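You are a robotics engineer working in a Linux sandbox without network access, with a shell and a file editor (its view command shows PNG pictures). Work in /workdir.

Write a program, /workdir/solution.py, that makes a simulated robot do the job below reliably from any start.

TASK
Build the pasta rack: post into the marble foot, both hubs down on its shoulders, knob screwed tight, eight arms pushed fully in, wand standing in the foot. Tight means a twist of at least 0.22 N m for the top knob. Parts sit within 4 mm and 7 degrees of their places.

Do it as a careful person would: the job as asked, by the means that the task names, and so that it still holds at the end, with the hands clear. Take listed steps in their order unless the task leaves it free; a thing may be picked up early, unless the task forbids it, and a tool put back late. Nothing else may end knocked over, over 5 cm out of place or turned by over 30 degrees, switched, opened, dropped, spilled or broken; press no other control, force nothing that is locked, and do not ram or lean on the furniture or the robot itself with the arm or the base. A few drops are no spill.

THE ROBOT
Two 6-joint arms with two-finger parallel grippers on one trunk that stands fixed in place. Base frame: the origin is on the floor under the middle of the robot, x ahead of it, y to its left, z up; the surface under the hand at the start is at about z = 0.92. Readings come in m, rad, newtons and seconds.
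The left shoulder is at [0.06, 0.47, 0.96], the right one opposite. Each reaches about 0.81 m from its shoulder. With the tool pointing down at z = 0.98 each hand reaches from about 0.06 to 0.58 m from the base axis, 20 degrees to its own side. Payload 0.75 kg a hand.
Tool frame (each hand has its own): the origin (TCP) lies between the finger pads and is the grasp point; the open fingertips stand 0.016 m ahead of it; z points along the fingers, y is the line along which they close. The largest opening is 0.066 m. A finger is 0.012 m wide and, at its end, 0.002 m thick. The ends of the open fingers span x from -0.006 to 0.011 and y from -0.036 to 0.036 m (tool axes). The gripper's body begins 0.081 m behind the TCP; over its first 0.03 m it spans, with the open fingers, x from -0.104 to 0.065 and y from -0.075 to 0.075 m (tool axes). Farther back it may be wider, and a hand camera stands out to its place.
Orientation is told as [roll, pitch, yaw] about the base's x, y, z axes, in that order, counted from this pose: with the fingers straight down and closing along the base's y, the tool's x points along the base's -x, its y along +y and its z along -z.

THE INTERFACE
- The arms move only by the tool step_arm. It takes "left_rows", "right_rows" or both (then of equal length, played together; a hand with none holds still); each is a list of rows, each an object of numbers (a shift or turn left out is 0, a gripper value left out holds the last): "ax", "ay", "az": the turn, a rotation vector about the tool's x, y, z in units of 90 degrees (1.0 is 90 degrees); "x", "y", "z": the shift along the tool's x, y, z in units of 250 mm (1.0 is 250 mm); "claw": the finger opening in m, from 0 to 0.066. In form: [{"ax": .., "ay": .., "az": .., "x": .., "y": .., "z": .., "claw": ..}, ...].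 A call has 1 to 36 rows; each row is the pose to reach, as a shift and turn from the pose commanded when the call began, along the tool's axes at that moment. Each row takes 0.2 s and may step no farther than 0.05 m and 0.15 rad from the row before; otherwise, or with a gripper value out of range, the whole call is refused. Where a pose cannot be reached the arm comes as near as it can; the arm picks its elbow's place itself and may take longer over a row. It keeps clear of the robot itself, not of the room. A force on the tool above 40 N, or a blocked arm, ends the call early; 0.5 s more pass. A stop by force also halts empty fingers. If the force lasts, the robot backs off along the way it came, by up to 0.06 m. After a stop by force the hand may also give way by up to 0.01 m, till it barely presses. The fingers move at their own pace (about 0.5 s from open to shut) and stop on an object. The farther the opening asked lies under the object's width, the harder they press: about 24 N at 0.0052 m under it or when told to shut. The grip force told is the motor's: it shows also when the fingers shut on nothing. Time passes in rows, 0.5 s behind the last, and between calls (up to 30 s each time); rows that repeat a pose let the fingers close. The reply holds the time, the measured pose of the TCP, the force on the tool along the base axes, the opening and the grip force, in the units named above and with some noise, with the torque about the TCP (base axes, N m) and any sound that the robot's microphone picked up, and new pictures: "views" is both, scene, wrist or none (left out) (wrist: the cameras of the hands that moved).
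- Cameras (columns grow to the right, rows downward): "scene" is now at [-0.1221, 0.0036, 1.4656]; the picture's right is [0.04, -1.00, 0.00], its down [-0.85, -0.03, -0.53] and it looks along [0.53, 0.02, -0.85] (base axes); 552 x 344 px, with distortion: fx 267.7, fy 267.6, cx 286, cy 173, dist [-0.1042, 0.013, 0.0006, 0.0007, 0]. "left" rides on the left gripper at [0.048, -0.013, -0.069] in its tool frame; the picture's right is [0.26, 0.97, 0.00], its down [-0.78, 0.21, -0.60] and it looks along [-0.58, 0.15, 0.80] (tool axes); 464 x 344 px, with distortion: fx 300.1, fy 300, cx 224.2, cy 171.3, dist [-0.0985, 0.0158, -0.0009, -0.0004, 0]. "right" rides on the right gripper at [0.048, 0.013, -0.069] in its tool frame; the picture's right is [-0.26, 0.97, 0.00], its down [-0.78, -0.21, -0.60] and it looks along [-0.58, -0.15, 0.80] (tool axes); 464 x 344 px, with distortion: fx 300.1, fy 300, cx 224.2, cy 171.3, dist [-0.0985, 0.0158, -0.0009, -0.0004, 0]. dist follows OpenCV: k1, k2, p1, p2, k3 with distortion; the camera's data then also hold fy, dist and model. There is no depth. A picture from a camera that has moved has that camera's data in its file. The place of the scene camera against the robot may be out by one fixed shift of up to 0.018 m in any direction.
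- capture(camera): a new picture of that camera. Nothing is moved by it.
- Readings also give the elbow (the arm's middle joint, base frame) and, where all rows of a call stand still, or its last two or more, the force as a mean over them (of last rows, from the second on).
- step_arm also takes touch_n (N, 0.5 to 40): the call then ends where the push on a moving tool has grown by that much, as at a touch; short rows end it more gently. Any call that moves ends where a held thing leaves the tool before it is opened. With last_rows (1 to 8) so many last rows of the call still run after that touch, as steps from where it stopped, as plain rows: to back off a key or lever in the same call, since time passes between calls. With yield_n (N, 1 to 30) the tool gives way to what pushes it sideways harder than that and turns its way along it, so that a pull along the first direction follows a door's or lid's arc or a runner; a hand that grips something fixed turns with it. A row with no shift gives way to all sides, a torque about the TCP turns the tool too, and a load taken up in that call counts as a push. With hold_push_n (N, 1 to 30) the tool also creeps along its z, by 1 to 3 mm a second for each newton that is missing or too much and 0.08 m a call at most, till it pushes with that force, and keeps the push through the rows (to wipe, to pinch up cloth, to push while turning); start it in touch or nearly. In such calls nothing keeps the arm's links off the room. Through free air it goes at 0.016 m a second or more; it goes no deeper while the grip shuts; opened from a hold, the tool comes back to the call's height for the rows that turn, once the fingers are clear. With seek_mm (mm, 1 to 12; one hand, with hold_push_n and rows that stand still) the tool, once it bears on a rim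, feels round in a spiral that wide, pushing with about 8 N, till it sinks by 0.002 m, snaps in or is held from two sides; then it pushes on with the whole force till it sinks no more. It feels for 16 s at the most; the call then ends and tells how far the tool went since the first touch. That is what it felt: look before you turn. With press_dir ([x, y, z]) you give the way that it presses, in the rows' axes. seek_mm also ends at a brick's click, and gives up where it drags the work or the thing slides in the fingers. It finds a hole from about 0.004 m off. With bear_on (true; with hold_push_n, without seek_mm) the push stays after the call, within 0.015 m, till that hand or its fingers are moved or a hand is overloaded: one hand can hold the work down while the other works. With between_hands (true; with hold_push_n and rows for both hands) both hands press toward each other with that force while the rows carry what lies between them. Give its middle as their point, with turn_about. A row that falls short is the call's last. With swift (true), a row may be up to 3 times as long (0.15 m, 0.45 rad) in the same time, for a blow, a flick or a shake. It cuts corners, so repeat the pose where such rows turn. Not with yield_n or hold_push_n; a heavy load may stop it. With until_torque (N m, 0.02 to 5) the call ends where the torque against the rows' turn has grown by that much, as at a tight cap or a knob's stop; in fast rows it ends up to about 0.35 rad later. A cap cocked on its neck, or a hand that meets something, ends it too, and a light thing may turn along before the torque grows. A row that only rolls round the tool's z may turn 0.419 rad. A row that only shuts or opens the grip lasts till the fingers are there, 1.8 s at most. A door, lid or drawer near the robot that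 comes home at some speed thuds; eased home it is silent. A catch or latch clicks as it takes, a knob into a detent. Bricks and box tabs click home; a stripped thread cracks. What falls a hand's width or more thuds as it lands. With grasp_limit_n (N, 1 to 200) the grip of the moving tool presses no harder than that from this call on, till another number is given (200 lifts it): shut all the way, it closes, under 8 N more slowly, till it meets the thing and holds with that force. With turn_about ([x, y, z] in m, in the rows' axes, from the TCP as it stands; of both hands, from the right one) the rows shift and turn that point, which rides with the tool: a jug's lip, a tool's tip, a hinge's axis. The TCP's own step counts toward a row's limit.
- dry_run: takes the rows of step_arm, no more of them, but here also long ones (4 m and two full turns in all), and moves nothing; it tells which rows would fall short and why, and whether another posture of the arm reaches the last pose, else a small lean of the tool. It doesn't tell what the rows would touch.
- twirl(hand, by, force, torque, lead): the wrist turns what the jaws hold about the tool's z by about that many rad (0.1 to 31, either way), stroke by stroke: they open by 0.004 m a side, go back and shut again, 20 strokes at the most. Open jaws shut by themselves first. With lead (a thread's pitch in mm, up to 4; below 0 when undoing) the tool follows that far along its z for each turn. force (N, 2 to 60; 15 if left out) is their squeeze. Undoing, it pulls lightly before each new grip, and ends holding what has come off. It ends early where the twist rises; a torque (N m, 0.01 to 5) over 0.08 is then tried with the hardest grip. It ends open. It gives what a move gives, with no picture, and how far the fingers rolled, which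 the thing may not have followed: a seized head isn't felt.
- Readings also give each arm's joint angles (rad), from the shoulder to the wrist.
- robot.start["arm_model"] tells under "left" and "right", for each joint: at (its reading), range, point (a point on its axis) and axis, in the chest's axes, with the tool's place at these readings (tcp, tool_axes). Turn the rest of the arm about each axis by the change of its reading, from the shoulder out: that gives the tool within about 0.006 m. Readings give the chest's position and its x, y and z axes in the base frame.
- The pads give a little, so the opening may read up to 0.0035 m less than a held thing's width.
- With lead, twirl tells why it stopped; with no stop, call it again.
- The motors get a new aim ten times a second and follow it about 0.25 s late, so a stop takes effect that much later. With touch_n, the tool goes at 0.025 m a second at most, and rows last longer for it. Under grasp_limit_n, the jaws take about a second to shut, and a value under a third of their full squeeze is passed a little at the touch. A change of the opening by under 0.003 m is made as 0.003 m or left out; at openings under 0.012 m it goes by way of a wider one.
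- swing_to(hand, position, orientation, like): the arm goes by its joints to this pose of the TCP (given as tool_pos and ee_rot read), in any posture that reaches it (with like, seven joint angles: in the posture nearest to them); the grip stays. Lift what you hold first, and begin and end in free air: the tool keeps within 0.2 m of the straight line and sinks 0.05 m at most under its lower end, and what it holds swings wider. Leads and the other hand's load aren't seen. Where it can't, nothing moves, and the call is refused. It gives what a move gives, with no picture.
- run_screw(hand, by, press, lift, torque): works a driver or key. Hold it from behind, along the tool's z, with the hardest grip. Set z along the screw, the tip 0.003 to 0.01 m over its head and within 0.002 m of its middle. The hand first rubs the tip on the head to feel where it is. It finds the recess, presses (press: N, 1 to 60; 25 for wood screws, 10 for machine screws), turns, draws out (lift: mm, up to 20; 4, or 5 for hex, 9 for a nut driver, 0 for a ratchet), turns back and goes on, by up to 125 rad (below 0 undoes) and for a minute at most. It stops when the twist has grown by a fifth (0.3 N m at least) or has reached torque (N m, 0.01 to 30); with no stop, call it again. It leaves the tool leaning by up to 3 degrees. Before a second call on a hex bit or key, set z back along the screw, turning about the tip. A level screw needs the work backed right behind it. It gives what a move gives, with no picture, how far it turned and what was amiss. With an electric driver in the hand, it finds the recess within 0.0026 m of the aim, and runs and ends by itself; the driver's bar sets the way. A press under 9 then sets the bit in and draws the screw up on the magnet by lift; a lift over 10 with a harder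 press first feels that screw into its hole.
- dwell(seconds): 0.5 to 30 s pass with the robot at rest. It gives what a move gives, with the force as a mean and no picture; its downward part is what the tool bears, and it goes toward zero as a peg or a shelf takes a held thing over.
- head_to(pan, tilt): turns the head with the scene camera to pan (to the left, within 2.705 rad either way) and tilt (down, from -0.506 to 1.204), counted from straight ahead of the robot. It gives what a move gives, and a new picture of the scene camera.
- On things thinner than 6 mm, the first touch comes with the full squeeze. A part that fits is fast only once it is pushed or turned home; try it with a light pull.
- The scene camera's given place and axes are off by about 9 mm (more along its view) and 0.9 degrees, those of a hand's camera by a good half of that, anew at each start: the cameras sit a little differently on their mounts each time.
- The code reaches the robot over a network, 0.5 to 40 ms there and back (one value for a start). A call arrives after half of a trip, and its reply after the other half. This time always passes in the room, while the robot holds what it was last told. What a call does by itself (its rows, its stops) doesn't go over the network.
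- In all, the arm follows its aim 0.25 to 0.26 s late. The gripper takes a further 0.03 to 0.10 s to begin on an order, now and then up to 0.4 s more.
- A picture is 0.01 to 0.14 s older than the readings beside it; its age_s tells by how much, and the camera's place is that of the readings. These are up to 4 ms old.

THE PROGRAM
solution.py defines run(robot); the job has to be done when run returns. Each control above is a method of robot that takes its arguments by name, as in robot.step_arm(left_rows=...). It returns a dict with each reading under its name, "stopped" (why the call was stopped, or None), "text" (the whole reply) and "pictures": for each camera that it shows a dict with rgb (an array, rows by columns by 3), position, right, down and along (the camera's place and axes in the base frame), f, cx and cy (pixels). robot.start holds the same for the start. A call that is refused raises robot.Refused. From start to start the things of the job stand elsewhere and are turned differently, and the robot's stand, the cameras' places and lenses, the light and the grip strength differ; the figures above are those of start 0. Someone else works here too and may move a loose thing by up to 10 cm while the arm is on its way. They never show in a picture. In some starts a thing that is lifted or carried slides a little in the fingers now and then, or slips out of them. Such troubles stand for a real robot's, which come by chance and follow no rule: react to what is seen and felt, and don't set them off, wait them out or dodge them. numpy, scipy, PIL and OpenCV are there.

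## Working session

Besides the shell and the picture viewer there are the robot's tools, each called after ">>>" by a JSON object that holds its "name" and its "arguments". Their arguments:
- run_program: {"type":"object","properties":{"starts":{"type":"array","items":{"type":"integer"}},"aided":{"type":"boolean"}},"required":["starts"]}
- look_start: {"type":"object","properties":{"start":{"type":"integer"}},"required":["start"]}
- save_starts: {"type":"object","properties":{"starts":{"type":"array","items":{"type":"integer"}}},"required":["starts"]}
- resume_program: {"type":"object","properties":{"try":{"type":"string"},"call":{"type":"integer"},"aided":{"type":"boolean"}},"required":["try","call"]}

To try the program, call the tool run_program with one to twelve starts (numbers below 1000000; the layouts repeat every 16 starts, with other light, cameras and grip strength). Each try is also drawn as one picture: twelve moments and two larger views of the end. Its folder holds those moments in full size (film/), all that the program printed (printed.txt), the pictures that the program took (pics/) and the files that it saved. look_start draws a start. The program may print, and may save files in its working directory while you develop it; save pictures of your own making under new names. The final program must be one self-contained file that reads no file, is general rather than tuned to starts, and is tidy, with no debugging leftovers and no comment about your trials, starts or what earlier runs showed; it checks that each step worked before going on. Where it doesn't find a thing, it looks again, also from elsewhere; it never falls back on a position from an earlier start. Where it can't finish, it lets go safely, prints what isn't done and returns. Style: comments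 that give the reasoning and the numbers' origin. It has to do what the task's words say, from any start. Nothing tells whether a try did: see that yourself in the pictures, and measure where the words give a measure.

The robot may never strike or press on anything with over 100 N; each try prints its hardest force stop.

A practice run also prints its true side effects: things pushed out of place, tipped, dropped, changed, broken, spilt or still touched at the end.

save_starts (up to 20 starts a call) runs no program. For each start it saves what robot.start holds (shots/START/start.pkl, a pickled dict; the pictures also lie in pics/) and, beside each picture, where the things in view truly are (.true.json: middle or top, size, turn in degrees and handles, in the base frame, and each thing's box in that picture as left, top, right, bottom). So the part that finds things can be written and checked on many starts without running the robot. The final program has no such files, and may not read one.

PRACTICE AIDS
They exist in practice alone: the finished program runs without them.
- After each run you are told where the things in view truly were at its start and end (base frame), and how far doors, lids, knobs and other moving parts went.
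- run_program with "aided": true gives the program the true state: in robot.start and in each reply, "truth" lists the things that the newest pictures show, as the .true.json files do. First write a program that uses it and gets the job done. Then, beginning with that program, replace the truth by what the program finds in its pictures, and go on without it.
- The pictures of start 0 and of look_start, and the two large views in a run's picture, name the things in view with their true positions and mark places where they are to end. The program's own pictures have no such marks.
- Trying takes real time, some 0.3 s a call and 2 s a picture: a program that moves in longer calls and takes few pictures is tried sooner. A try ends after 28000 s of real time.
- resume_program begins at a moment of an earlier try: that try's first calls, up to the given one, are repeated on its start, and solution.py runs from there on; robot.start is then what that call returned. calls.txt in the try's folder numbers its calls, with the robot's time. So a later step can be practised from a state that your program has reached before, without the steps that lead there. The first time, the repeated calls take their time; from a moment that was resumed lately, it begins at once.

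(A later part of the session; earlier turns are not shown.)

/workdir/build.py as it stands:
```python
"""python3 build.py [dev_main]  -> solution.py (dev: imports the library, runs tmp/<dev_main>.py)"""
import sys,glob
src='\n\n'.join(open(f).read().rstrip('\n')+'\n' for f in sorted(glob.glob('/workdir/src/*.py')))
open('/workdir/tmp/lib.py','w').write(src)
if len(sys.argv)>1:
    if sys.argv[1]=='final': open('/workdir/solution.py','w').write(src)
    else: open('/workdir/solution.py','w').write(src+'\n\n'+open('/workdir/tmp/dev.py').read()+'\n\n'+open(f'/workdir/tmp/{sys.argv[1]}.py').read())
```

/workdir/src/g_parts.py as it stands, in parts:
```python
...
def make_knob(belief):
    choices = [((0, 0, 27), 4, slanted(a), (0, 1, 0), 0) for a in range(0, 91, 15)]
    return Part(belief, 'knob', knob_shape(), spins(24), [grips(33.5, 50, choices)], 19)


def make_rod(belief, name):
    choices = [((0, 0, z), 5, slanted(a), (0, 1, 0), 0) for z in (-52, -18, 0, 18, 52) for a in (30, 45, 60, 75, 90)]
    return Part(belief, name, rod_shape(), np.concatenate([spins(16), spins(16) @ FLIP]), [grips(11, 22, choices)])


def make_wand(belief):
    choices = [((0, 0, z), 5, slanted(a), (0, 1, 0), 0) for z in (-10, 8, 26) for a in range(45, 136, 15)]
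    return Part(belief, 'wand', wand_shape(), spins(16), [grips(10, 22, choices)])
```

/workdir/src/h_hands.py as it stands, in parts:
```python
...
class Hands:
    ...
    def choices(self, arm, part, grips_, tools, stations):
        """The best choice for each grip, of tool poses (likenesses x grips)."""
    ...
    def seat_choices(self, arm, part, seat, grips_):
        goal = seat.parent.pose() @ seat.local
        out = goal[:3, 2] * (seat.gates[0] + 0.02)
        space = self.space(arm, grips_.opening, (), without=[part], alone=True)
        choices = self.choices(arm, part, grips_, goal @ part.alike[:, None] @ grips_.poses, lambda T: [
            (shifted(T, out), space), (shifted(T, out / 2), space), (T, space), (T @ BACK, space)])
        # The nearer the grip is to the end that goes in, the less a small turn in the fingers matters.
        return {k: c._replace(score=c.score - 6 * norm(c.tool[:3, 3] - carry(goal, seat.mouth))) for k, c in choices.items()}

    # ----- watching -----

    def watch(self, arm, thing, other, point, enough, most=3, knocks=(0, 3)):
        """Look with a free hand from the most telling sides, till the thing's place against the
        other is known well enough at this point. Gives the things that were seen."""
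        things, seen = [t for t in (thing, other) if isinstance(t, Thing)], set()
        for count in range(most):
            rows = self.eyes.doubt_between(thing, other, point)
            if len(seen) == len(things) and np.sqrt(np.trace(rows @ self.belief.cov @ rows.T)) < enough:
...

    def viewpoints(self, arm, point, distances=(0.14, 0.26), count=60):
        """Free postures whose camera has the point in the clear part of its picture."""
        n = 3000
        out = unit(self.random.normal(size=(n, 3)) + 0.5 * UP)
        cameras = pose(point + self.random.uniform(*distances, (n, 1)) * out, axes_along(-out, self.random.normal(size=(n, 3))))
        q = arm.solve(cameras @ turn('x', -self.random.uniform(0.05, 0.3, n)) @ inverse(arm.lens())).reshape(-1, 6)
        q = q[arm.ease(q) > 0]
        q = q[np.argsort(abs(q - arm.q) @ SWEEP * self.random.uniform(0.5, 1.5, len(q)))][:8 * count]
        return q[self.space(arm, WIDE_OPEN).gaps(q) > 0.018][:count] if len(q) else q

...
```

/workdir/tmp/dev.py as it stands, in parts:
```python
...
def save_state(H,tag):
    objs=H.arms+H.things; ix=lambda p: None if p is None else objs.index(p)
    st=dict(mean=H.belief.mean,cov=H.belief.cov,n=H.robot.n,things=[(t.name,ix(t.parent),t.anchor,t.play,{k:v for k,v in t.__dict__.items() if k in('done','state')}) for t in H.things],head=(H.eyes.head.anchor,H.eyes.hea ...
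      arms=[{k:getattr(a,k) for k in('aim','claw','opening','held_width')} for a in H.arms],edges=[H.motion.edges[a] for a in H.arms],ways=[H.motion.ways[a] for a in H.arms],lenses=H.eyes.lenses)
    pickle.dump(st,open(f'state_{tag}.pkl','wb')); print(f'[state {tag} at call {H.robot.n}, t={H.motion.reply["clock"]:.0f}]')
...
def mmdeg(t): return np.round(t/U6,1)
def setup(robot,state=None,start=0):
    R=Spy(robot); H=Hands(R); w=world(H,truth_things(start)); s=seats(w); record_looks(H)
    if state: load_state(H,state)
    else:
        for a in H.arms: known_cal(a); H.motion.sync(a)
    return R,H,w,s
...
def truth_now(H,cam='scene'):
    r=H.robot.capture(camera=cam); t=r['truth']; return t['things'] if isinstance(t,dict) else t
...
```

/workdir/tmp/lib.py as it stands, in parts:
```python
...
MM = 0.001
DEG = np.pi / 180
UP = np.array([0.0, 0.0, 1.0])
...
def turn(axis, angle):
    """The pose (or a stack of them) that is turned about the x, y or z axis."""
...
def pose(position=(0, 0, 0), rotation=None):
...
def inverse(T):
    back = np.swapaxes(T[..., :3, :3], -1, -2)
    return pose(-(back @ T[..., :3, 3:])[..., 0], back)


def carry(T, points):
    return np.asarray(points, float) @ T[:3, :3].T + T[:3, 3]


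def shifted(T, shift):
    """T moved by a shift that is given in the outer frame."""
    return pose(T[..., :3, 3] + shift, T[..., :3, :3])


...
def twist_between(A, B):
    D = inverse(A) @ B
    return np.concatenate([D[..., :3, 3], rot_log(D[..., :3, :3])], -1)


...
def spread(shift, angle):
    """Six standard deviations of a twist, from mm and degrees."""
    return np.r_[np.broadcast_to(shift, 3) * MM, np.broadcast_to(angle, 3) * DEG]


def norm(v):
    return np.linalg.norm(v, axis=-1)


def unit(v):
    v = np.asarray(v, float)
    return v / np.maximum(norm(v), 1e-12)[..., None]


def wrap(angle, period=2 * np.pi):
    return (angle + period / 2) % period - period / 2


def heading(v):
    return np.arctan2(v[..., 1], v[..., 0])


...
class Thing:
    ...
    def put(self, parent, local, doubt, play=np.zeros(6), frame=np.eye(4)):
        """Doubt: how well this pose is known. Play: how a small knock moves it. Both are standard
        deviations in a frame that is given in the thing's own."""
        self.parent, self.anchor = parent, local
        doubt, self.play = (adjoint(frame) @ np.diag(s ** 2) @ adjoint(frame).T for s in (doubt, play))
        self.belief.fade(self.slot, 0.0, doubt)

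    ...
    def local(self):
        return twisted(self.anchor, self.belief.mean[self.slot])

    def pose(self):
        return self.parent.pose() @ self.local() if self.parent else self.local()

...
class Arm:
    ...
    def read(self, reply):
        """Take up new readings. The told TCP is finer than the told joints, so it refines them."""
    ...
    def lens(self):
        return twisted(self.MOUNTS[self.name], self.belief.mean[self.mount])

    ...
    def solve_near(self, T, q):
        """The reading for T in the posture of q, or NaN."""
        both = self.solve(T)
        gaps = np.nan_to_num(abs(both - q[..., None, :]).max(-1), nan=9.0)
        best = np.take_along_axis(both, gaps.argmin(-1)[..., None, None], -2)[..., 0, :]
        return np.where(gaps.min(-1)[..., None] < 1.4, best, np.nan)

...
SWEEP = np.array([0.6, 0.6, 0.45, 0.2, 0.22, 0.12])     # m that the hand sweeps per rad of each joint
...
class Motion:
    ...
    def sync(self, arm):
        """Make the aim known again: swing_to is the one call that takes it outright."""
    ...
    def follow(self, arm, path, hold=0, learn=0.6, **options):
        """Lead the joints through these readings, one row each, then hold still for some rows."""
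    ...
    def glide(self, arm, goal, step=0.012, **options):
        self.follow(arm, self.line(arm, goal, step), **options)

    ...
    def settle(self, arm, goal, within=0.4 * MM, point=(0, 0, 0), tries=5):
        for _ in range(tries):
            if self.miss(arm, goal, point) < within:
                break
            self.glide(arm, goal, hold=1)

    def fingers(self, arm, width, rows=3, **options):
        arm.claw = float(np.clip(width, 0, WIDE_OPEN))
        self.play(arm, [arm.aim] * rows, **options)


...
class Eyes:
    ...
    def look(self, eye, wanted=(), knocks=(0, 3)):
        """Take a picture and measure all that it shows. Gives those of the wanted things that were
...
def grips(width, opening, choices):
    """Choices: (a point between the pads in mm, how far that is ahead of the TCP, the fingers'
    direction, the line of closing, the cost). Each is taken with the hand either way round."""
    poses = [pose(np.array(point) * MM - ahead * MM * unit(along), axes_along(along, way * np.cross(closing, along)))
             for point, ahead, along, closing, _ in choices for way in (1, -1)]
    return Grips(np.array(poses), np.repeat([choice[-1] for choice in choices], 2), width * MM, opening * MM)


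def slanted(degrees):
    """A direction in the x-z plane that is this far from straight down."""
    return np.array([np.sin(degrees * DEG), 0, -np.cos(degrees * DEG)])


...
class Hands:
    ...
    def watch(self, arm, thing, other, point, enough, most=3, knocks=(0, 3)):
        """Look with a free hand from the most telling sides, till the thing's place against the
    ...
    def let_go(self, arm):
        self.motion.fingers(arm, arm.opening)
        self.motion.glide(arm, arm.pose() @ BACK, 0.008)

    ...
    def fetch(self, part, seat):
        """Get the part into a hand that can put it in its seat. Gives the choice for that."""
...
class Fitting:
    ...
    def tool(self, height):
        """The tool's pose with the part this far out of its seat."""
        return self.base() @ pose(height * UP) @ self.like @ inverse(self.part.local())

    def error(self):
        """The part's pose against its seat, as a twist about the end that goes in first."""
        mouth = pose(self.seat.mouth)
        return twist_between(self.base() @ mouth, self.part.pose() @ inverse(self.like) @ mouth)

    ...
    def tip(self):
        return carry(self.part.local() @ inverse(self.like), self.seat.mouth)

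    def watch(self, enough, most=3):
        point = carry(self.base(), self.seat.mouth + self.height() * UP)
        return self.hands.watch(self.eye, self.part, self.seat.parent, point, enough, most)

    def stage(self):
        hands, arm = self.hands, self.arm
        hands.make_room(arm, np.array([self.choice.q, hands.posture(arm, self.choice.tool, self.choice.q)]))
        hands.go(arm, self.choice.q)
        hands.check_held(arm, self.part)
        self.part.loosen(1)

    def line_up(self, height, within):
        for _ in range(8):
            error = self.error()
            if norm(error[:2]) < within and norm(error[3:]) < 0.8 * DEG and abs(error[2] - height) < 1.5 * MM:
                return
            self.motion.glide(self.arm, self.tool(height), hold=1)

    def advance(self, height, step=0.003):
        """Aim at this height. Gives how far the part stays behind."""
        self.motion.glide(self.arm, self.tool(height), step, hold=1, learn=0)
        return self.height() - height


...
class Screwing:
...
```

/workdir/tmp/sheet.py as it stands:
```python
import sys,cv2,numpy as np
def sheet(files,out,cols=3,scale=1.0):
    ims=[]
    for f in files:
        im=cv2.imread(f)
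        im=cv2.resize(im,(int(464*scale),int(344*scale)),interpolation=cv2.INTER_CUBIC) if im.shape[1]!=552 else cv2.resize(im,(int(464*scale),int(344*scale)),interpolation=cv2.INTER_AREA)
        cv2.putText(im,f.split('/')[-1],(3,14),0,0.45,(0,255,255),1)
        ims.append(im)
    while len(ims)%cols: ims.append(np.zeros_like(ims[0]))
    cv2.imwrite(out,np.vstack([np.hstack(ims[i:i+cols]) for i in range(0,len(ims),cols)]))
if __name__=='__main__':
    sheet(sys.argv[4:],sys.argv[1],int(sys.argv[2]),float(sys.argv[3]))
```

>>> {"name": "resume_program", "arguments": {"try": "012_start0", "call": 223, "aided": true}}

```text
start 0: the program ran to its end; ended at 816 s after 158 calls; force stops 0; side effects: none; picture: runs/013_start0/film.png
truly, at the start (base frame, m): marble foot middle [0.381, 0.0, 0.937], turned 16.0 degrees; rack post middle [0.311, 0.324, 0.933], turned 93.0 degrees; pale hub middle [0.433, 0.272, 0.935], turned 66.0 degrees; dark hub middle [0.415, 0.155, 0.935], turned -67.0 degrees; rack arm middle [0.354, -0.142, 0.941], turned 12.0 degrees; rack arm middle [0.36, -0.175, 0.941], turned 12.0 degrees; rack arm middle [0.367, -0.207, 0.941], turned 12.0 degrees; rack arm middle [0.373, -0.239, 0.941], turned 12.0 degrees; rack arm middle [0.38, -0.272, 0.941], turned 12.0 degrees; rack arm middle [0.387, -0.304, 0.941], turned 12.0 degrees; rack arm middle [0.393, -0.336, 0.941], turned 12.0 degrees; rack arm middle [0.4, -0.369, 0.941], turned 12.0 degrees; red wand middle [0.399, -0.402, 0.941], turned -78.0 degrees; top knob middle [0.378, 0.397, 0.939], turned 126.0 degrees; notched rest middle [0.38, -0.273, 0.93], turned -78.0 degrees; water jug middle [0.62, -0.32, 1.0], turned -90.0 degrees
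truly, at the end (base frame, m): marble foot middle [0.381, 0.0, 0.937], turned 16.0 degrees; rack post middle [0.381, 0.0, 1.091], turned 107.0 degrees; pale hub middle [0.381, 0.0, 1.162], turned 107.0 degrees; dark hub middle [0.381, 0.0, 1.227], turned -28.0 degrees; rack arm middle [0.354, -0.142, 0.941], turned 12.0 degrees; rack arm middle [0.36, -0.175, 0.941], turned 12.0 degrees; rack arm middle [0.367, -0.207, 0.941], turned 12.0 degrees; rack arm middle [0.373, -0.239, 0.941], turned 12.0 degrees; rack arm middle [0.38, -0.272, 0.941], turned 12.0 degrees; rack arm middle [0.387, -0.304, 0.941], turned 12.0 degrees; rack arm middle [0.393, -0.336, 0.941], turned 12.0 degrees; rack arm middle [0.4, -0.369, 0.941], turned 12.0 degrees; red wand middle [0.399, -0.402, 0.941], turned -78.0 degrees; top knob middle [0.381, 0.0, 1.261], turned 6.0 degrees; strawberry middle [0.58, -0.03, 0.949], turned -178.0 degrees; pasta dough middle [0.6, 0.05, 0.952], turned -90.0 degrees
truly, parts that move: kitchen scale tare button slides from 0 (shut) to 2 (open) mm: -0 at the start, -0 to -0 on the way, -0 at the end
6  7.78] -0.16 0.23 0.04 0.0307 0.0304 h 6.29 251
4 lag 0.1 0.1 [-0.47  0.13  6.92] [-0.35  0.07  7.62] -0.09 0.22 0.13 0.0311 0.0309 h 6.16 256
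5 lag -0.1 -0.2 [-0.15 -0.76  6.45] [-0.45  0.16  7.16] -0.1 -0.01 0.03 0.0309 0.0307 h 5.85 261
6 lag 0.1 0.1 [ 0.04 -0.28  6.18] [-0.03 -0.22  7.01] -0.07 0.27 0.02 0.0309 0.0307 h 5.64 266
7 lag 0.1 0.2 [-0.16  0.07  5.85] [ 0.49 -0.75  6.7 ] -0.06 0.19 0.03 0.0309 0.0307 h 5.31 271
8 lag 0.4 0.3 [-0.06  0.11  6.55] [0.47 0.24 7.02] 0.11 0.23 -0.01 0.0313 0.0309 h 5.04 276
9 lag 0.4 0.3 [ 0.5  -0.94  5.48] [0.38 0.3  6.04] -0.2 0.25 0.01 0.0307 0.0304 h 4.84 281
10 lag 0.4 0.2 [ 0.04 -0.61  5.41] [0.28 0.32 6.31] -0.05 0.25 -0.04 0.0309 0.0304 h 4.42 286
11 lag 0.1 0.1 [0.39 0.31 4.87] [-0.16  0.75  5.67] -0.04 0.25 0.04 0.0307 0.0304 h 4.28 291
12 lag 0.2 0.2 [ 0.12 -0.1   4.93] [0.01 0.36 5.61] -0.1 0.28 0.09 0.0309 0.0304 h 4.11 296
13 lag 0.3 0.3 [ 0.12 -0.07  5.49] [-0.1   0.94  6.01] -0.21 0.15 0.12 0.0309 0.0307 h 3.88 301
14 lag -0.0 -0.2 [ 0.17 -0.83  4.07] [0.19 0.23 4.71] 0.18 0.24 -0.05 0.0309 0.0304 h 3.55 306
15 lag 0.2 0.1 [ 0.2  -0.18  3.85] [-0.51  1.    4.35] -0.14 0.24 0.13 0.0307 0.0302 h 3.26 311
16 lag 0.3 0.2 [ 0.24 -0.14  3.65] [-0.18 -0.01  4.19] 0.15 0.24 0.12 0.0309 0.0304 h 3.04 316
17 lag 0.1 0.1 [ 0.31 -0.45  2.8 ] [0.24 0.44 3.4 ] 0.21 0.29 0.06 0.0307 0.0304 h 2.8 321
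18 lag 0.5 0.3 [0.04 0.66 3.55] [ 0.66 -0.13  4.18] 0.01 0.24 -0.02 0.0309 0.0307 h 2.55 326
19 lag 0.1 0.1 [ 1.45 -2.04  2.89] [-0.22  0.36  3.44] 0.18 0.27 0.07 0.0307 0.0302 h 2.28 331
20 lag 0.1 0.0 [0.1  0.16 3.53] [-0.47  0.52  4.17] -0.16 0.26 0.08 0.0309 0.0307 h 2.14 336
21 lag 0.1 0.1 [ 0.42 -0.32  2.73] [-0.03  0.18  2.82] -0.09 0.23 0.05 0.0307 0.0304 h 1.77 341
22 lag 0.4 0.4 [-0.02 -0.31  2.53] [-0.18  0.65  2.82] 0.03 0.25 0.04 0.0309 0.0304 h 1.57 346
23 lag 0.3 0.2 [0.53 0.3  0.91] [-1.08 -0.84  1.37] -0.01 0.41 -0.01 0.0307 0.0302 h 1.24 351
24 lag -0.0 -0.0 [-0.24  0.09  1.55] [-2.67 -1.78  1.95] 0.02 0.4 0.09 0.0311 0.0262 h 1.36 356
25 lag 0.3 0.2 [0.4  0.04 1.77] [-2.43 -1.89  1.84] -0.15 0.34 0.13 0.0307 0.026 h 1.24 361
26 lag 0.0 0.0 [ 0.02 -0.24  0.86] [-1.47 -1.28  1.19] -0.19 0.21 0.09 0.0307 0.026 h 1.3 366
27 lag 0.1 0.0 [-0.06 -0.23  1.25] [-1.86 -1.47  1.07] -0.27 0.32 0.01 0.0309 0.0258 h 1.43 371
28 lag 0.2 0.1 [ 0.2  -0.26  1.66] [-1.57 -1.51  0.98] -0.06 0.23 0.1 0.0309 0.026 h 1.35 376
29 lag -0.1 -0.1 [0.14 0.01 1.27] [-2.06 -1.69  1.28] -0.31 0.26 0.11 0.0309 0.0258 h 1.53 381
```

```bash
cd /workdir; head -12 runs/013_start0/printed.txt; ls runs/013_start0 | head -50; python3 tmp/sheet.py tmp/s1.png 3 1.3 runs/013_start0/look_0251.jpg runs/013_start0/look_0351.jpg runs/013_start0/look_0381.jpg
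```

```text
15.197947520630814 -308.0 -372.0
first 27.197947520630834 (np.float64(-0.20260144609128597), array([-0.  ,  0.  ,  0.01])) [-0.13 -0.12  0.19]
[<<run_path>.Part object at 0x7f398ee10510>] [ 0.   0.1  6.3 -0.2  0.  -0. ]
23
[state k2 at call 230, t=389]
0 lag 0.3 0.1 [ 0.01 -1.15  6.81] [0.14 0.4  7.71] 0.17 0.24 -0.08 0.0313 0.0311 h 6.96 235
1 lag -0.0 -0.1 [ 0.53 -1.3   6.78] [-0.92  0.04  7.96] 0.15 0.26 0.13 0.03 0.03 h 6.73 241
2 lag 0.2 0.1 [-0.36 -0.23  6.42] [-0.02 -0.08  7.39] -0.08 0.25 0.05 0.0309 0.0307 h 6.6 246
3 lag -0.2 -0.2 [ 0.15 -0.23  6.75] [-0.4   0.36  7.78] -0.16 0.23 0.04 0.0307 0.0304 h 6.29 251
4 lag 0.1 0.1 [-0.47  0.13  6.92] [-0.35  0.07  7.62] -0.09 0.22 0.13 0.0311 0.0309 h 6.16 256
5 lag -0.1 -0.2 [-0.15 -0.76  6.45] [-0.45  0.16  7.16] -0.1 -0.01 0.03 0.0309 0.0307 h 5.85 261
6 lag 0.1 0.1 [ 0.04 -0.28  6.18] [-0.03 -0.22  7.01] -0.07 0.27 0.02 0.0309 0.0307 h 5.64 266
calls.txt
film
film.png
look_0228.jpg
look_0235.jpg
look_0241.jpg
look_0246.jpg
look_0251.jpg
look_0256.jpg
look_0261.jpg
look_0266.jpg
look_0271.jpg
look_0276.jpg
look_0281.jpg
look_0286.jpg
look_0291.jpg
look_0296.jpg
look_0301.jpg
look_0306.jpg
look_0311.jpg
look_0316.jpg
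look_0321.jpg
look_0326.jpg
look_0331.jpg
look_0336.jpg
look_0341.jpg
look_0346.jpg
look_0351.jpg
look_0356.jpg
look_0361.jpg
look_0366.jpg
look_0371.jpg
look_0376.jpg
look_0381.jpg
pics
printed.txt
solution.py
state_k2.pkl
```

View /workdir/tmp/s1.png

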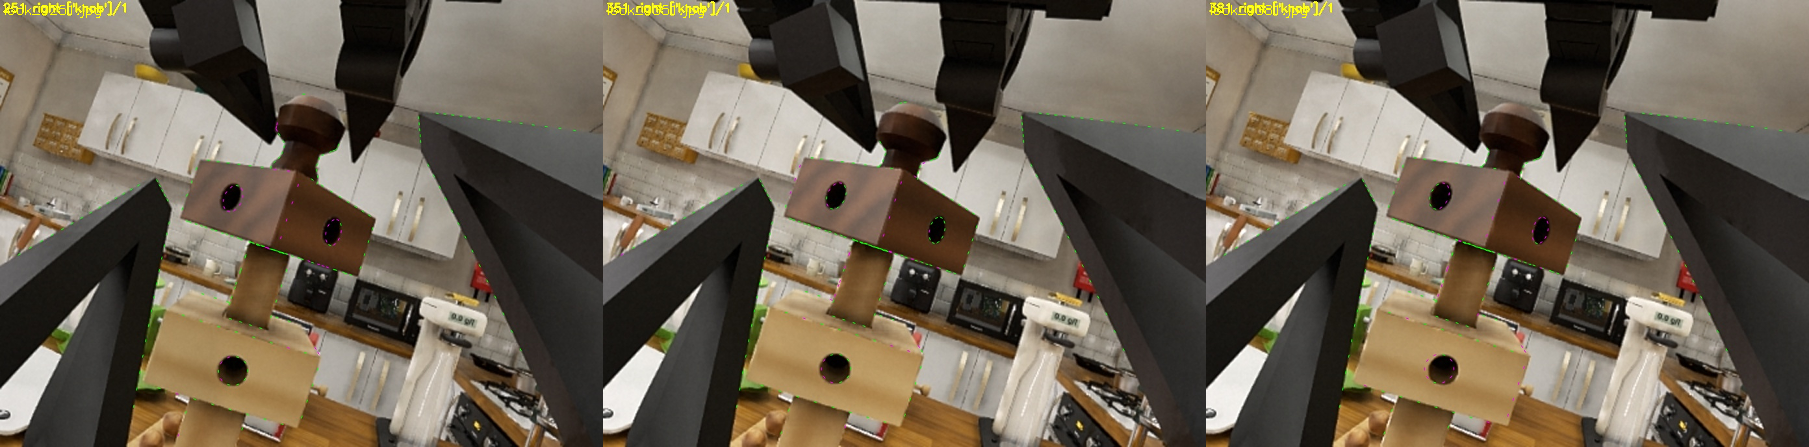

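```bash
cd /workdir
cat > tmp/x3.py <<'E'
def run(robot):
    R,H,w,s=setup(robot,'/workdir/runs/013_start0/state_k2.pkl'); R.n=346
    part,seat=w.knob,s.knob; arm=H.arms[0]; M=H.motion; S=Screwing(H,part,seat); arm.claw=0.046; M.sync(arm)
    base=seat.parent.pose()@seat.local
    def swing(grip,angles,h,**kw):
        path=[arm.q]
        for a in angles: path.append(arm.solve_near(shifted(base@turn('z',a)@grip,h*UP),path[-1]))
        assert not np.isnan(path).any()
        M.follow(arm,path[1:],**kw)
    def state(grip):
        K=inverse(base)@arm.pose()@inverse(grip); return heading(K[:3,0]),K[:3,3]
    grip=grips(33.5,50,[((0,0,27),4,slanted(70),(0,1,0),0)]).poses[0]
    arc=S.arc(arm,grip,[0,0.006]); A=np.array([a for a,q in arc]); h=0.001
    print(list(M.reply.keys()))
    for rep in range(3):
        M.settle(arm,shifted(base@turn('z',A[0])@grip,h*UP),0.8*MM,tries=4)
        if rep: M.fingers(arm,0,4)
        out=[]
        for a in A[2::2]:
            swing(grip,[a+4*DEG,a],h,learn=0); a2,p2=state(grip); out.append((wrap(a2-a)/DEG,*(p2*1e3),arm.moment[2],arm.width*1e3,*arm.force))
        print(np.array(out).T); print([t['yaw'] for t in truth_now(H,'right') if t['name']=='top knob'])
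        M.fingers(arm,0.046,3); swing(grip,A[::-2].tolist()[1:]+[A[0]],h,hold=1)
E
python3 build.py x3
```

```text
(no output)
```

>>> {"name": "resume_program", "arguments": {"try": "013_start0", "call": 346, "aided": true}}

```text
start 0: the program ran to its end; ended at 777 s after 50 calls; force stops 0; side effects: none; picture: runs/014_start0/film.png
truly, at the start (base frame, m): marble foot middle [0.381, 0.0, 0.937], turned 16.0 degrees; rack post middle [0.311, 0.324, 0.933], turned 93.0 degrees; pale hub middle [0.433, 0.272, 0.935], turned 66.0 degrees; dark hub middle [0.415, 0.155, 0.935], turned -67.0 degrees; rack arm middle [0.354, -0.142, 0.941], turned 12.0 degrees; rack arm middle [0.36, -0.175, 0.941], turned 12.0 degrees; rack arm middle [0.367, -0.207, 0.941], turned 12.0 degrees; rack arm middle [0.373, -0.239, 0.941], turned 12.0 degrees; rack arm middle [0.38, -0.272, 0.941], turned 12.0 degrees; rack arm middle [0.387, -0.304, 0.941], turned 12.0 degrees; rack arm middle [0.393, -0.336, 0.941], turned 12.0 degrees; rack arm middle [0.4, -0.369, 0.941], turned 12.0 degrees; red wand middle [0.399, -0.402, 0.941], turned -78.0 degrees; top knob middle [0.378, 0.397, 0.939], turned 126.0 degrees; notched rest middle [0.38, -0.273, 0.93], turned -78.0 degrees; water jug middle [0.62, -0.32, 1.0], turned -90.0 degrees
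truly, at the end (base frame, m): marble foot middle [0.381, 0.0, 0.937], turned 16.0 degrees; rack post middle [0.381, 0.0, 1.091], turned 106.0 degrees; pale hub middle [0.382, 0.0, 1.162], turned 106.0 degrees; dark hub middle [0.381, 0.0, 1.227], turned -29.0 degrees; rack arm middle [0.354, -0.142, 0.941], turned 12.0 degrees; rack arm middle [0.36, -0.175, 0.941], turned 12.0 degrees; rack arm middle [0.367, -0.207, 0.941], turned 12.0 degrees; rack arm middle [0.373, -0.239, 0.941], turned 12.0 degrees; rack arm middle [0.38, -0.272, 0.941], turned 12.0 degrees; rack arm middle [0.387, -0.304, 0.941], turned 12.0 degrees; rack arm middle [0.393, -0.336, 0.941], turned 12.0 degrees; rack arm middle [0.4, -0.369, 0.941], turned 12.0 degrees; red wand middle [0.399, -0.402, 0.941], turned -78.0 degrees; top knob middle [0.382, 0.0, 1.261], turned 21.0 degrees; strawberry middle [0.58, -0.03, 0.949], turned -178.0 degrees; pasta dough middle [0.6, 0.05, 0.952], turned -90.0 degrees
eft_moment', 'left_gripper_width', 'left_finger_force', 'left_joint angles', 'left_elbow', 'right_tool_pos', 'right_ee_rot', 'right_wrist_force', 'right_moment', 'right_gripper_width', 'right_finger_force', 'right_joint angles', 'right_elbow', 'chest position', 'chest axes', 'head pan, tilt', 'truth', 'pictures']
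[[  0.07   0.3    0.23   0.35   0.47   0.27   0.61   0.54   0.48   0.63   0.9 ]
 [  0.09  -0.13   0.34  -0.16  -0.17   1.04   2.03   1.97   2.86   2.26   2.23]
 [  0.21   0.23   1.22   0.8    0.81  -0.94  -0.79  -0.78  -0.98  -0.86  -0.93]
 [  0.46   0.9    0.7    0.27   0.3    0.2   -1.11  -1.1   -1.42  -1.5   -1.58]
 [  0.17   0.13   0.13   0.08   0.01   0.07   0.1    0.12   0.16   0.16   0.18]
 [ 46.4   46.4   46.4   46.4   46.4   46.4   46.4   46.4   46.4   46.4   46.4 ]
 [  5.4    5.     5.5    5.3    6.1   -5.9   -8.9   -8.4   -9.8  -11.1  -13.2 ]
 [-15.1  -13.5  -12.9  -11.5  -10.9    7.4    7.7    7.5    7.1    8.3    8.5 ]
 [  8.9    8.     7.3    8.3    8.4   -5.5   -7.2   -7.5   -7.6   -9.5  -10.1 ]]
[116.0]
[[  0.45   0.23   0.42   0.48   0.3    0.26   0.5    0.67   0.55   0.54   0.61]
 [  0.75   0.21   0.09   0.32   0.6    0.41  -0.11  -0.2   -0.37  -0.38  -0.92]
 [ -1.03  -0.96  -0.38  -1.02  -0.62  -0.24  -0.52  -0.14  -0.25  -0.23  -0.6 ]
 [  1.04   1.12   1.23   1.36   1.38   1.47   1.18   1.23   1.36   1.54   1.92]
 [  0.24   0.22   0.19   0.13   0.05   0.1    0.14   0.18   0.22   0.3    0.43]
 [ 30.7   30.7   30.7   30.7   30.7   30.7   30.4   30.4   30.4   30.4   30.2 ]
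 [  5.5    4.4    5.6    7.     5.5   -6.9   -9.2   -8.3   -9.9  -11.2  -12.4 ]
 [-15.3  -12.8  -12.7  -12.4  -10.3    6.7    6.6    5.8    5.7    7.6    7.5 ]
 [  8.4    7.9    6.8    6.7    7.2    0.    -0.2    0.1   -0.4   -1.3   -2.6 ]]
[30.0]
[[  0.67   0.36   0.36   0.36   0.39   0.35   0.4    0.6    0.66   0.78   0.69]
 [  0.65   0.33   1.13   0.9    1.09   1.38   0.19  -1.69  -1.91  -2.08  -2.5 ]
 [ -0.43  -0.39   0.39   0.62   0.94   0.    -0.42  -1.    -1.01  -1.41  -1.95]
 [  1.09   1.23   1.59   1.78   1.94   1.92   1.92   1.53   1.37   1.39   1.78]
 [  0.49   0.26   0.38   0.27   0.29   0.25   0.37   0.44   0.42   0.55   0.45]
 [ 31.1   29.6   29.    28.8   28.1   27.7   27.3   26.9   26.5   26.2   26.2 ]
 [  5.4    5.     5.1    6.8    7.8   -4.5   -6.5   -7.8   -9.3  -10.9  -13.6 ]
 [-15.3  -14.2  -13.8  -11.6  -12.4    4.1    4.5    3.     2.2    3.1    3.  ]
 [  8.7    7.6    7.7    7.8    9.3    0.2   -0.9   -1.    -0.4   -1.1   -1.6 ]]
[20.0]
```

```bash
cd /workdir && cat runs/014_start0/printed.txt
```

```text
['stopped', 'text', 'clock', 'left_tool_pos', 'left_ee_rot', 'left_wrist_force', 'left_moment', 'left_gripper_width', 'left_finger_force', 'left_joint angles', 'left_elbow', 'right_tool_pos', 'right_ee_rot', 'right_wrist_force', 'right_moment', 'right_gripper_width', 'right_finger_force', 'right_joint angles', 'right_elbow', 'chest position', 'chest axes', 'head pan, tilt', 'truth', 'pictures']
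[[  0.07   0.3    0.23   0.35   0.47   0.27   0.61   0.54   0.48   0.63   0.9 ]
 [  0.09  -0.13   0.34  -0.16  -0.17   1.04   2.03   1.97   2.86   2.26   2.23]
 [  0.21   0.23   1.22   0.8    0.81  -0.94  -0.79  -0.78  -0.98  -0.86  -0.93]
 [  0.46   0.9    0.7    0.27   0.3    0.2   -1.11  -1.1   -1.42  -1.5   -1.58]
 [  0.17   0.13   0.13   0.08   0.01   0.07   0.1    0.12   0.16   0.16   0.18]
 [ 46.4   46.4   46.4   46.4   46.4   46.4   46.4   46.4   46.4   46.4   46.4 ]
 [  5.4    5.     5.5    5.3    6.1   -5.9   -8.9   -8.4   -9.8  -11.1  -13.2 ]
 [-15.1  -13.5  -12.9  -11.5  -10.9    7.4    7.7    7.5    7.1    8.3    8.5 ]
 [  8.9    8.     7.3    8.3    8.4   -5.5   -7.2   -7.5   -7.6   -9.5  -10.1 ]]
[116.0]
[[  0.45   0.23   0.42   0.48   0.3    0.26   0.5    0.67   0.55   0.54   0.61]
 [  0.75   0.21   0.09   0.32   0.6    0.41  -0.11  -0.2   -0.37  -0.38  -0.92]
 [ -1.03  -0.96  -0.38  -1.02  -0.62  -0.24  -0.52  -0.14  -0.25  -0.23  -0.6 ]
 [  1.04   1.12   1.23   1.36   1.38   1.47   1.18   1.23   1.36   1.54   1.92]
 [  0.24   0.22   0.19   0.13   0.05   0.1    0.14   0.18   0.22   0.3    0.43]
 [ 30.7   30.7   30.7   30.7   30.7   30.7   30.4   30.4   30.4   30.4   30.2 ]
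 [  5.5    4.4    5.6    7.     5.5   -6.9   -9.2   -8.3   -9.9  -11.2  -12.4 ]
 [-15.3  -12.8  -12.7  -12.4  -10.3    6.7    6.6    5.8    5.7    7.6    7.5 ]
 [  8.4    7.9    6.8    6.7    7.2    0.    -0.2    0.1   -0.4   -1.3   -2.6 ]]
[30.0]
[[  0.67   0.36   0.36   0.36   0.39   0.35   0.4    0.6    0.66   0.78   0.69]
 [  0.65   0.33   1.13   0.9    1.09   1.38   0.19  -1.69  -1.91  -2.08  -2.5 ]
 [ -0.43  -0.39   0.39   0.62   0.94   0.    -0.42  -1.    -1.01  -1.41  -1.95]
 [  1.09   1.23   1.59   1.78   1.94   1.92   1.92   1.53   1.37   1.39   1.78]
 [  0.49   0.26   0.38   0.27   0.29   0.25   0.37   0.44   0.42   0.55   0.45]
 [ 31.1   29.6   29.    28.8   28.1   27.7   27.3   26.9   26.5   26.2   26.2 ]
 [  5.4    5.     5.1    6.8    7.8   -4.5   -6.5   -7.8   -9.3  -10.9  -13.6 ]
 [-15.3  -14.2  -13.8  -11.6  -12.4    4.1    4.5    3.     2.2    3.1    3.  ]
 [  8.7    7.6    7.7    7.8    9.3    0.2   -0.9   -1.    -0.4   -1.1   -1.6 ]]
[20.0]
```

```bash
cd /workdir
cat > tmp/x3.py <<'E'
def run(robot):
    R,H,w,s=setup(robot,'/workdir/runs/013_start0/state_k2.pkl'); R.n=381
    M=H.motion; arm=H.arms[0]; arm.claw=0.046; M.sync(arm); w.knob.put(w.post,s.knob.local,spread(1,1),spread(.1,.1)); H.let_go(arm)
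    save_state(H,'r')
    part=w.rods[4]; holes=[s.rod(w.pale,k) for k in range(4)]
    seat=min(holes,key=lambda z:(z.parent.pose()@z.local)[1,3])
    c=H.fetch(part,seat); print('held',c.arm.name,c.arm.width,c.arm.grip,R.n, part.local()[:3]*1000)
    F=Fitting(H,part,seat,c); F.stage(); g=seat.gates[0]
    F.motion.glide(F.arm,F.tool(g+6*MM))
    print('seen',[t.name for t in F.watch(0.3*MM)],mmdeg(F.error()))
    F.line_up(g+3*MM,0.4*MM); print('gate',mmdeg(F.error()),F.arm.force)
    save_state(H,'r1'); p0=w.pale.pose()
    for h in np.arange(20,-22,-3):
        lag=F.advance(h*MM); r=H.eyes.look(F.eye,[part,w.pale,w.post],(1,3))
        print(h,round(lag/MM,1),mmdeg(F.error()),F.arm.force,len(r),mmdeg(twist_between(p0,w.pale.pose())),M.reply['text'][-60:] if 'ound' in M.reply['text'] else '')
        if norm(twist_between(p0,w.pale.pose())[:3])>9*MM: break
    save_state(H,'r2')
E
python3 build.py x3
```

```text
(no output)
```

>>> {"name": "resume_program", "arguments": {"try": "013_start0", "call": 381, "aided": true}}

```text
start 0: the program ran to its end; ended at 876 s after 29 calls; force stops 0; side effects: pr arm4 is still touched; picture: runs/015_start0/film.png
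truly, at the start (base frame, m): marble foot middle [0.381, 0.0, 0.937], turned 16.0 degrees; rack post middle [0.311, 0.324, 0.933], turned 93.0 degrees; pale hub middle [0.433, 0.272, 0.935], turned 66.0 degrees; dark hub middle [0.415, 0.155, 0.935], turned -67.0 degrees; rack arm middle [0.354, -0.142, 0.941], turned 12.0 degrees; rack arm middle [0.36, -0.175, 0.941], turned 12.0 degrees; rack arm middle [0.367, -0.207, 0.941], turned 12.0 degrees; rack arm middle [0.373, -0.239, 0.941], turned 12.0 degrees; rack arm middle [0.38, -0.272, 0.941], turned 12.0 degrees; rack arm middle [0.387, -0.304, 0.941], turned 12.0 degrees; rack arm middle [0.393, -0.336, 0.941], turned 12.0 degrees; rack arm middle [0.4, -0.369, 0.941], turned 12.0 degrees; red wand middle [0.399, -0.402, 0.941], turned -78.0 degrees; top knob middle [0.378, 0.397, 0.939], turned 126.0 degrees; notched rest middle [0.38, -0.273, 0.93], turned -78.0 degrees; water jug middle [0.62, -0.32, 1.0], turned -90.0 degrees
truly, at the end (base frame, m): marble foot middle [0.381, 0.0, 0.937], turned 16.0 degrees; rack post middle [0.38, 0.004, 1.091], turned 106.0 degrees; pale hub middle [0.38, 0.006, 1.162], turned 107.0 degrees; dark hub middle [0.379, 0.007, 1.227], turned -29.0 degrees; rack arm middle [0.354, -0.142, 0.941], turned 12.0 degrees; rack arm middle [0.36, -0.175, 0.941], turned 12.0 degrees; rack arm middle [0.367, -0.207, 0.941], turned 12.0 degrees; rack arm middle [0.373, -0.239, 0.941], turned 12.0 degrees; rack arm middle [0.41, -0.091, 1.163], turned 107.0 degrees; rack arm middle [0.387, -0.304, 0.941], turned 12.0 degrees; rack arm middle [0.393, -0.336, 0.941], turned 12.0 degrees; rack arm middle [0.4, -0.369, 0.941], turned 12.0 degrees; red wand middle [0.399, -0.402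, 0.941], turned -78.0 degrees; top knob middle [0.379, 0.008, 1.261], turned 5.0 degrees; walnut middle [0.58, 0.12, 0.951], turned -168.0 degrees; pasta dough middle [0.6, 0.05, 0.952], turned -90.0 degrees
truly, parts that move: peninsula top drawer slides from 0 (shut) to 395 (open) mm: 0 at the start, 0 to 0 on the way, 0 at the end
[state r at call 384, t=820]
held right 0.0073 23.9 391 [[   -0.35    -0.   -1000.      -0.72]
 [    0.    1000.      -0.       0.  ]
 [ 1000.      -0.      -0.35     3.75]]
seen ['rod4', 'pale hub'] [-3.  -1.7 26.3  1.9 -0.   0.3]
gate [-0.2  0.3 23.  -0.1 -0.1  0.1] [5.  8.9 4.1]
[state r1 at call 404, t=872]
20 0.9 [ 1.2 -0.5 20.4 -0.   0.4 -0. ] [-3.1 -7.9 -4.5] 3 [-0.1 -0.5  0.2  0.1  0.1  0.4] 
17 1.4 [ 1.2  0.1 21.7 -0.   1.1 -0.2] [-3.5 -9.5 -5. ] 3 [-0.6  2.7  0.2 -0.8  0.1  0.3] 
14 3.0 [ 0.7  0.1 24.4 -0.7  1.6 -0.4] [ -3.7 -11.2  -4.3] 3 [ 0.1  9.8 -0.1 -2.1 -0.2 -0.6] 
[state r2 at call 410, t=876]
```

```bash
cd /workdir && cat runs/015_start0/printed.txt;  python3 tmp/sheet.py tmp/s1.png 4 1 $(ls runs/015_start0/look_*.jpg | head -16)
```

```text
[state r at call 384, t=820]
held right 0.0073 23.9 391 [[   -0.35    -0.   -1000.      -0.72]
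 [    0.    1000.      -0.       0.  ]
 [ 1000.      -0.      -0.35     3.75]]
seen ['rod4', 'pale hub'] [-3.  -1.7 26.3  1.9 -0.   0.3]
gate [-0.2  0.3 23.  -0.1 -0.1  0.1] [5.  8.9 4.1]
[state r1 at call 404, t=872]
20 0.9 [ 1.2 -0.5 20.4 -0.   0.4 -0. ] [-3.1 -7.9 -4.5] 3 [-0.1 -0.5  0.2  0.1  0.1  0.4] 
17 1.4 [ 1.2  0.1 21.7 -0.   1.1 -0.2] [-3.5 -9.5 -5. ] 3 [-0.6  2.7  0.2 -0.8  0.1  0.3] 
14 3.0 [ 0.7  0.1 24.4 -0.7  1.6 -0.4] [ -3.7 -11.2  -4.3] 3 [ 0.1  9.8 -0.1 -2.1 -0.2 -0.6] 
[state r2 at call 410, t=876]
```

View /workdir/tmp/s1.png

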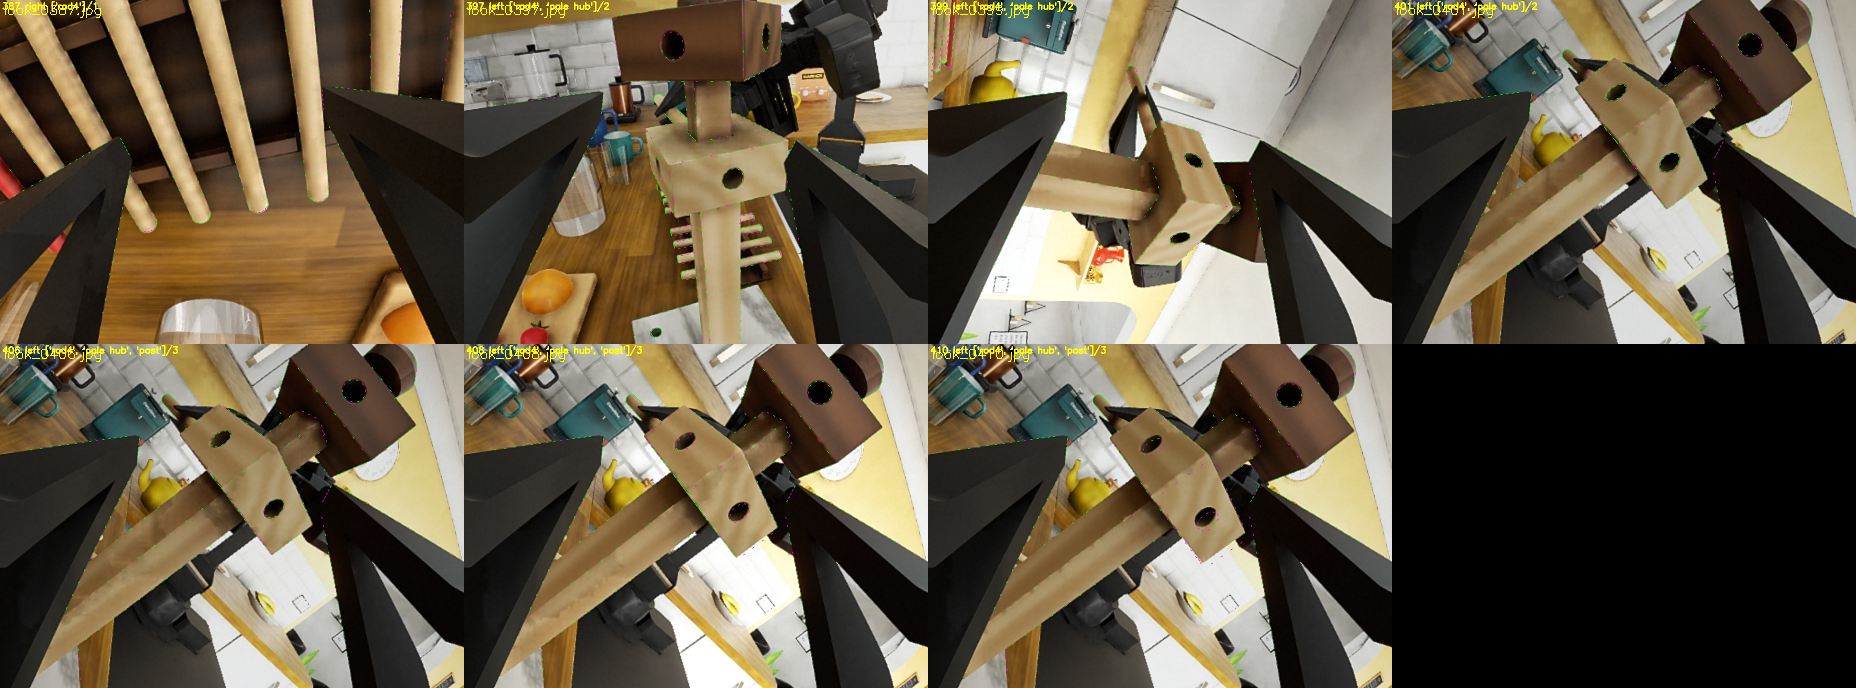

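```bash
cd /workdir && python3 - <<'E'
s=open('src/h_hands.py').read()
old=s[s.index("        # The nearer the grip is to the end that goes in"):s.index("    # ----- watching -----")]
new='''
        def worth(choice):
            # The nearer the grip is to the end that goes in, the less a small turn in the fingers
            # matters; and it helps if the hand's own camera has that end within 28 degrees of its axis.
            mouth = carry(inverse(choice.tool) @ goal, seat.mouth)
            return choice.score - 6 * norm(mouth) + 0.6 * (unit(carry(inverse(arm.lens()), mouth))[2] > np.cos(28 * DEG))
        return {k: choice._replace(score=worth(choice)) for k, choice in choices.items()}

'''
s=s.replace(old,new)
s=s.replace("        q = q[np.argsort(abs(q - arm.q) @ SWEEP * self.random.uniform(0.5, 1.5, len(q)))][:8 * count]\n","        q = q[np.argsort(abs(q - arm.q) @ SWEEP * self.random.uniform(0, 1, len(q)))][:8 * count]\n").replace("count=60","count=100")
open('src/h_hands.py','w').write(s)
s=open('src/g_parts.py').read()
s=s.replace("grips(33.5, 50","grips(32, 50").replace("grips(11, 22","grips(10, 22")
open('src/g_parts.py','w').write(s)
E
cat > tmp/x3.py <<'E'
def run(robot):
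    R,H,w,s=setup(robot,'/workdir/runs/015_start0/state_r.pkl')
    M=H.motion
    part=w.rods[4]; holes=[s.rod(w.pale,k) for k in range(4)]
    seat=min(holes,key=lambda z:(z.parent.pose()@z.local)[0,3])
    c=H.fetch(part,seat); print('held',c.arm.name,c.arm.width,c.arm.grip,R.n, part.local()[:3]*1000)
    F=Fitting(H,part,seat,c); F.stage(); g=seat.gates[0]; print('tip',F.tip()*1e3)
    F.motion.glide(F.arm,F.tool(g+6*MM))
    H.eyes.look(F.arm,[part,w.pale]); print(mmdeg(F.error()))
    print('seen',[t.name for t in F.watch(0.3*MM)],mmdeg(F.error()))
    F.line_up(g+3*MM,0.4*MM); H.eyes.look(F.arm,[part,w.pale]); print('gate',mmdeg(F.error()),F.arm.force)
    F.line_up(g+3*MM,0.4*MM); print('gate',mmdeg(F.error()),F.arm.force)
    save_state(H,'r1'); p0=w.pale.pose()
    for h in np.arange(20,-22,-3):
        lag=F.advance(h*MM); r=H.eyes.look(F.eye,[part,w.pale,w.post],(1,3)); H.eyes.look(F.arm,[part,w.pale],(1,3))
        print(h,round(lag/MM,1),mmdeg(F.error()),F.arm.force,len(r),mmdeg(twist_between(p0,w.pale.pose())),M.reply['text'][-60:] if 'ound' in M.reply['text'] else '')
        if norm(twist_between(p0,w.pale.pose())[:3])>12*MM: break
    save_state(H,'r2')
E
python3 build.py x3
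```

```text
(no output)
```

>>> {"name": "resume_program", "arguments": {"try": "015_start0", "call": 384, "aided": true}}

```text
start 0: the program ran to its end; ended at 897 s after 43 calls; force stops 0; side effects: pr arm4 is still touched; picture: runs/016_start0/film.png
truly, at the start (base frame, m): marble foot middle [0.381, 0.0, 0.937], turned 16.0 degrees; rack post middle [0.311, 0.324, 0.933], turned 93.0 degrees; pale hub middle [0.433, 0.272, 0.935], turned 66.0 degrees; dark hub middle [0.415, 0.155, 0.935], turned -67.0 degrees; rack arm middle [0.354, -0.142, 0.941], turned 12.0 degrees; rack arm middle [0.36, -0.175, 0.941], turned 12.0 degrees; rack arm middle [0.367, -0.207, 0.941], turned 12.0 degrees; rack arm middle [0.373, -0.239, 0.941], turned 12.0 degrees; rack arm middle [0.38, -0.272, 0.941], turned 12.0 degrees; rack arm middle [0.387, -0.304, 0.941], turned 12.0 degrees; rack arm middle [0.393, -0.336, 0.941], turned 12.0 degrees; rack arm middle [0.4, -0.369, 0.941], turned 12.0 degrees; red wand middle [0.399, -0.402, 0.941], turned -78.0 degrees; top knob middle [0.378, 0.397, 0.939], turned 126.0 degrees; notched rest middle [0.38, -0.273, 0.93], turned -78.0 degrees; water jug middle [0.62, -0.32, 1.0], turned -90.0 degrees
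truly, at the end (base frame, m): marble foot middle [0.381, 0.0, 0.937], turned 16.0 degrees; rack post middle [0.387, 0.001, 1.091], turned 106.0 degrees; pale hub middle [0.39, 0.001, 1.162], turned 106.0 degrees; dark hub middle [0.391, 0.002, 1.227], turned -29.0 degrees; rack arm middle [0.354, -0.142, 0.941], turned 12.0 degrees; rack arm middle [0.36, -0.175, 0.941], turned 12.0 degrees; rack arm middle [0.367, -0.207, 0.941], turned 12.0 degrees; rack arm middle [0.373, -0.239, 0.941], turned 12.0 degrees; rack arm middle [0.292, -0.027, 1.165], turned -166.0 degrees; rack arm middle [0.387, -0.304, 0.941], turned 12.0 degrees; rack arm middle [0.393, -0.336, 0.941], turned 12.0 degrees; rack arm middle [0.4, -0.369, 0.941], turned 12.0 degrees; red wand middle [0.399, -0.402, 0.941], turned -78.0 degrees; top knob middle [0.393, 0.002, 1.261], turned 5.0 degrees; notched rest middle [0.38, -0.273, 0.93], turned -78.0 degrees; strawberry middle [0.58, -0.03, 0.949], turned -178.0 degrees
truly, parts that move: peninsula top drawer slides from 0 (shut) to 395 (open) mm: 0 at the start, 0 to 0 on the way, 0 at the end
held left 0.0097 23.9 401 [[    1.16     0.48 -1000.      18.41]
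 [  382.68  -923.88    -0.       0.  ]
 [ -923.88  -382.68    -1.26     4.7 ]]
tip [88.41  0.    4.78]
[ 1.9  1.2 26.4 -0.1  0.3 -0.1]
seen ['rod4', 'pale hub'] [ 0.1  3.5 25.4  0.3  0.6  0.2]
gate [-0.3 -0.1 23.4 -0.1  0.1 -0. ] [-2.9  6.3  1.2]
gate [-0.3 -0.1 23.4 -0.1  0.1 -0. ] [-2.9  6.3  1.2]
[state r1 at call 415, t=890]
20 1.9 [ 0.1  0.6 22.5  0.5 -0.   0.1] [-5.   5.9  1.5] 3 [ 0.3  0.1 -0.1  0.2 -0.1  0.9] 
17 2.3 [ 2.2  2.5 22.   0.9  0.3  0.1] [-4.8  6.9  0.6] 3 [ 3.2  0.5 -0.4  0.4  0.5  1.4] 
14 3.3 [ 1.9  2.3 24.7 -0.9  1.7  0.3] [-1.1 -2.3 -6.6] 3 [10.7  1.  -0.2  0.3  2.5  0. ] 
11 11.0 [ 0.1  3.3 24.7  2.1  1.   0.6] [-4.9 -2.  -6.4] 3 [12.8 -0.6 -0.7  0.9  3.   0.1] 
[state r2 at call 427, t=897]
```

```bash
cd /workdir && python3 tmp/sheet.py tmp/s1.png 4 1 $(ls runs/016_start0/look_*.jpg | head -16)
```

```text
(no output)
```

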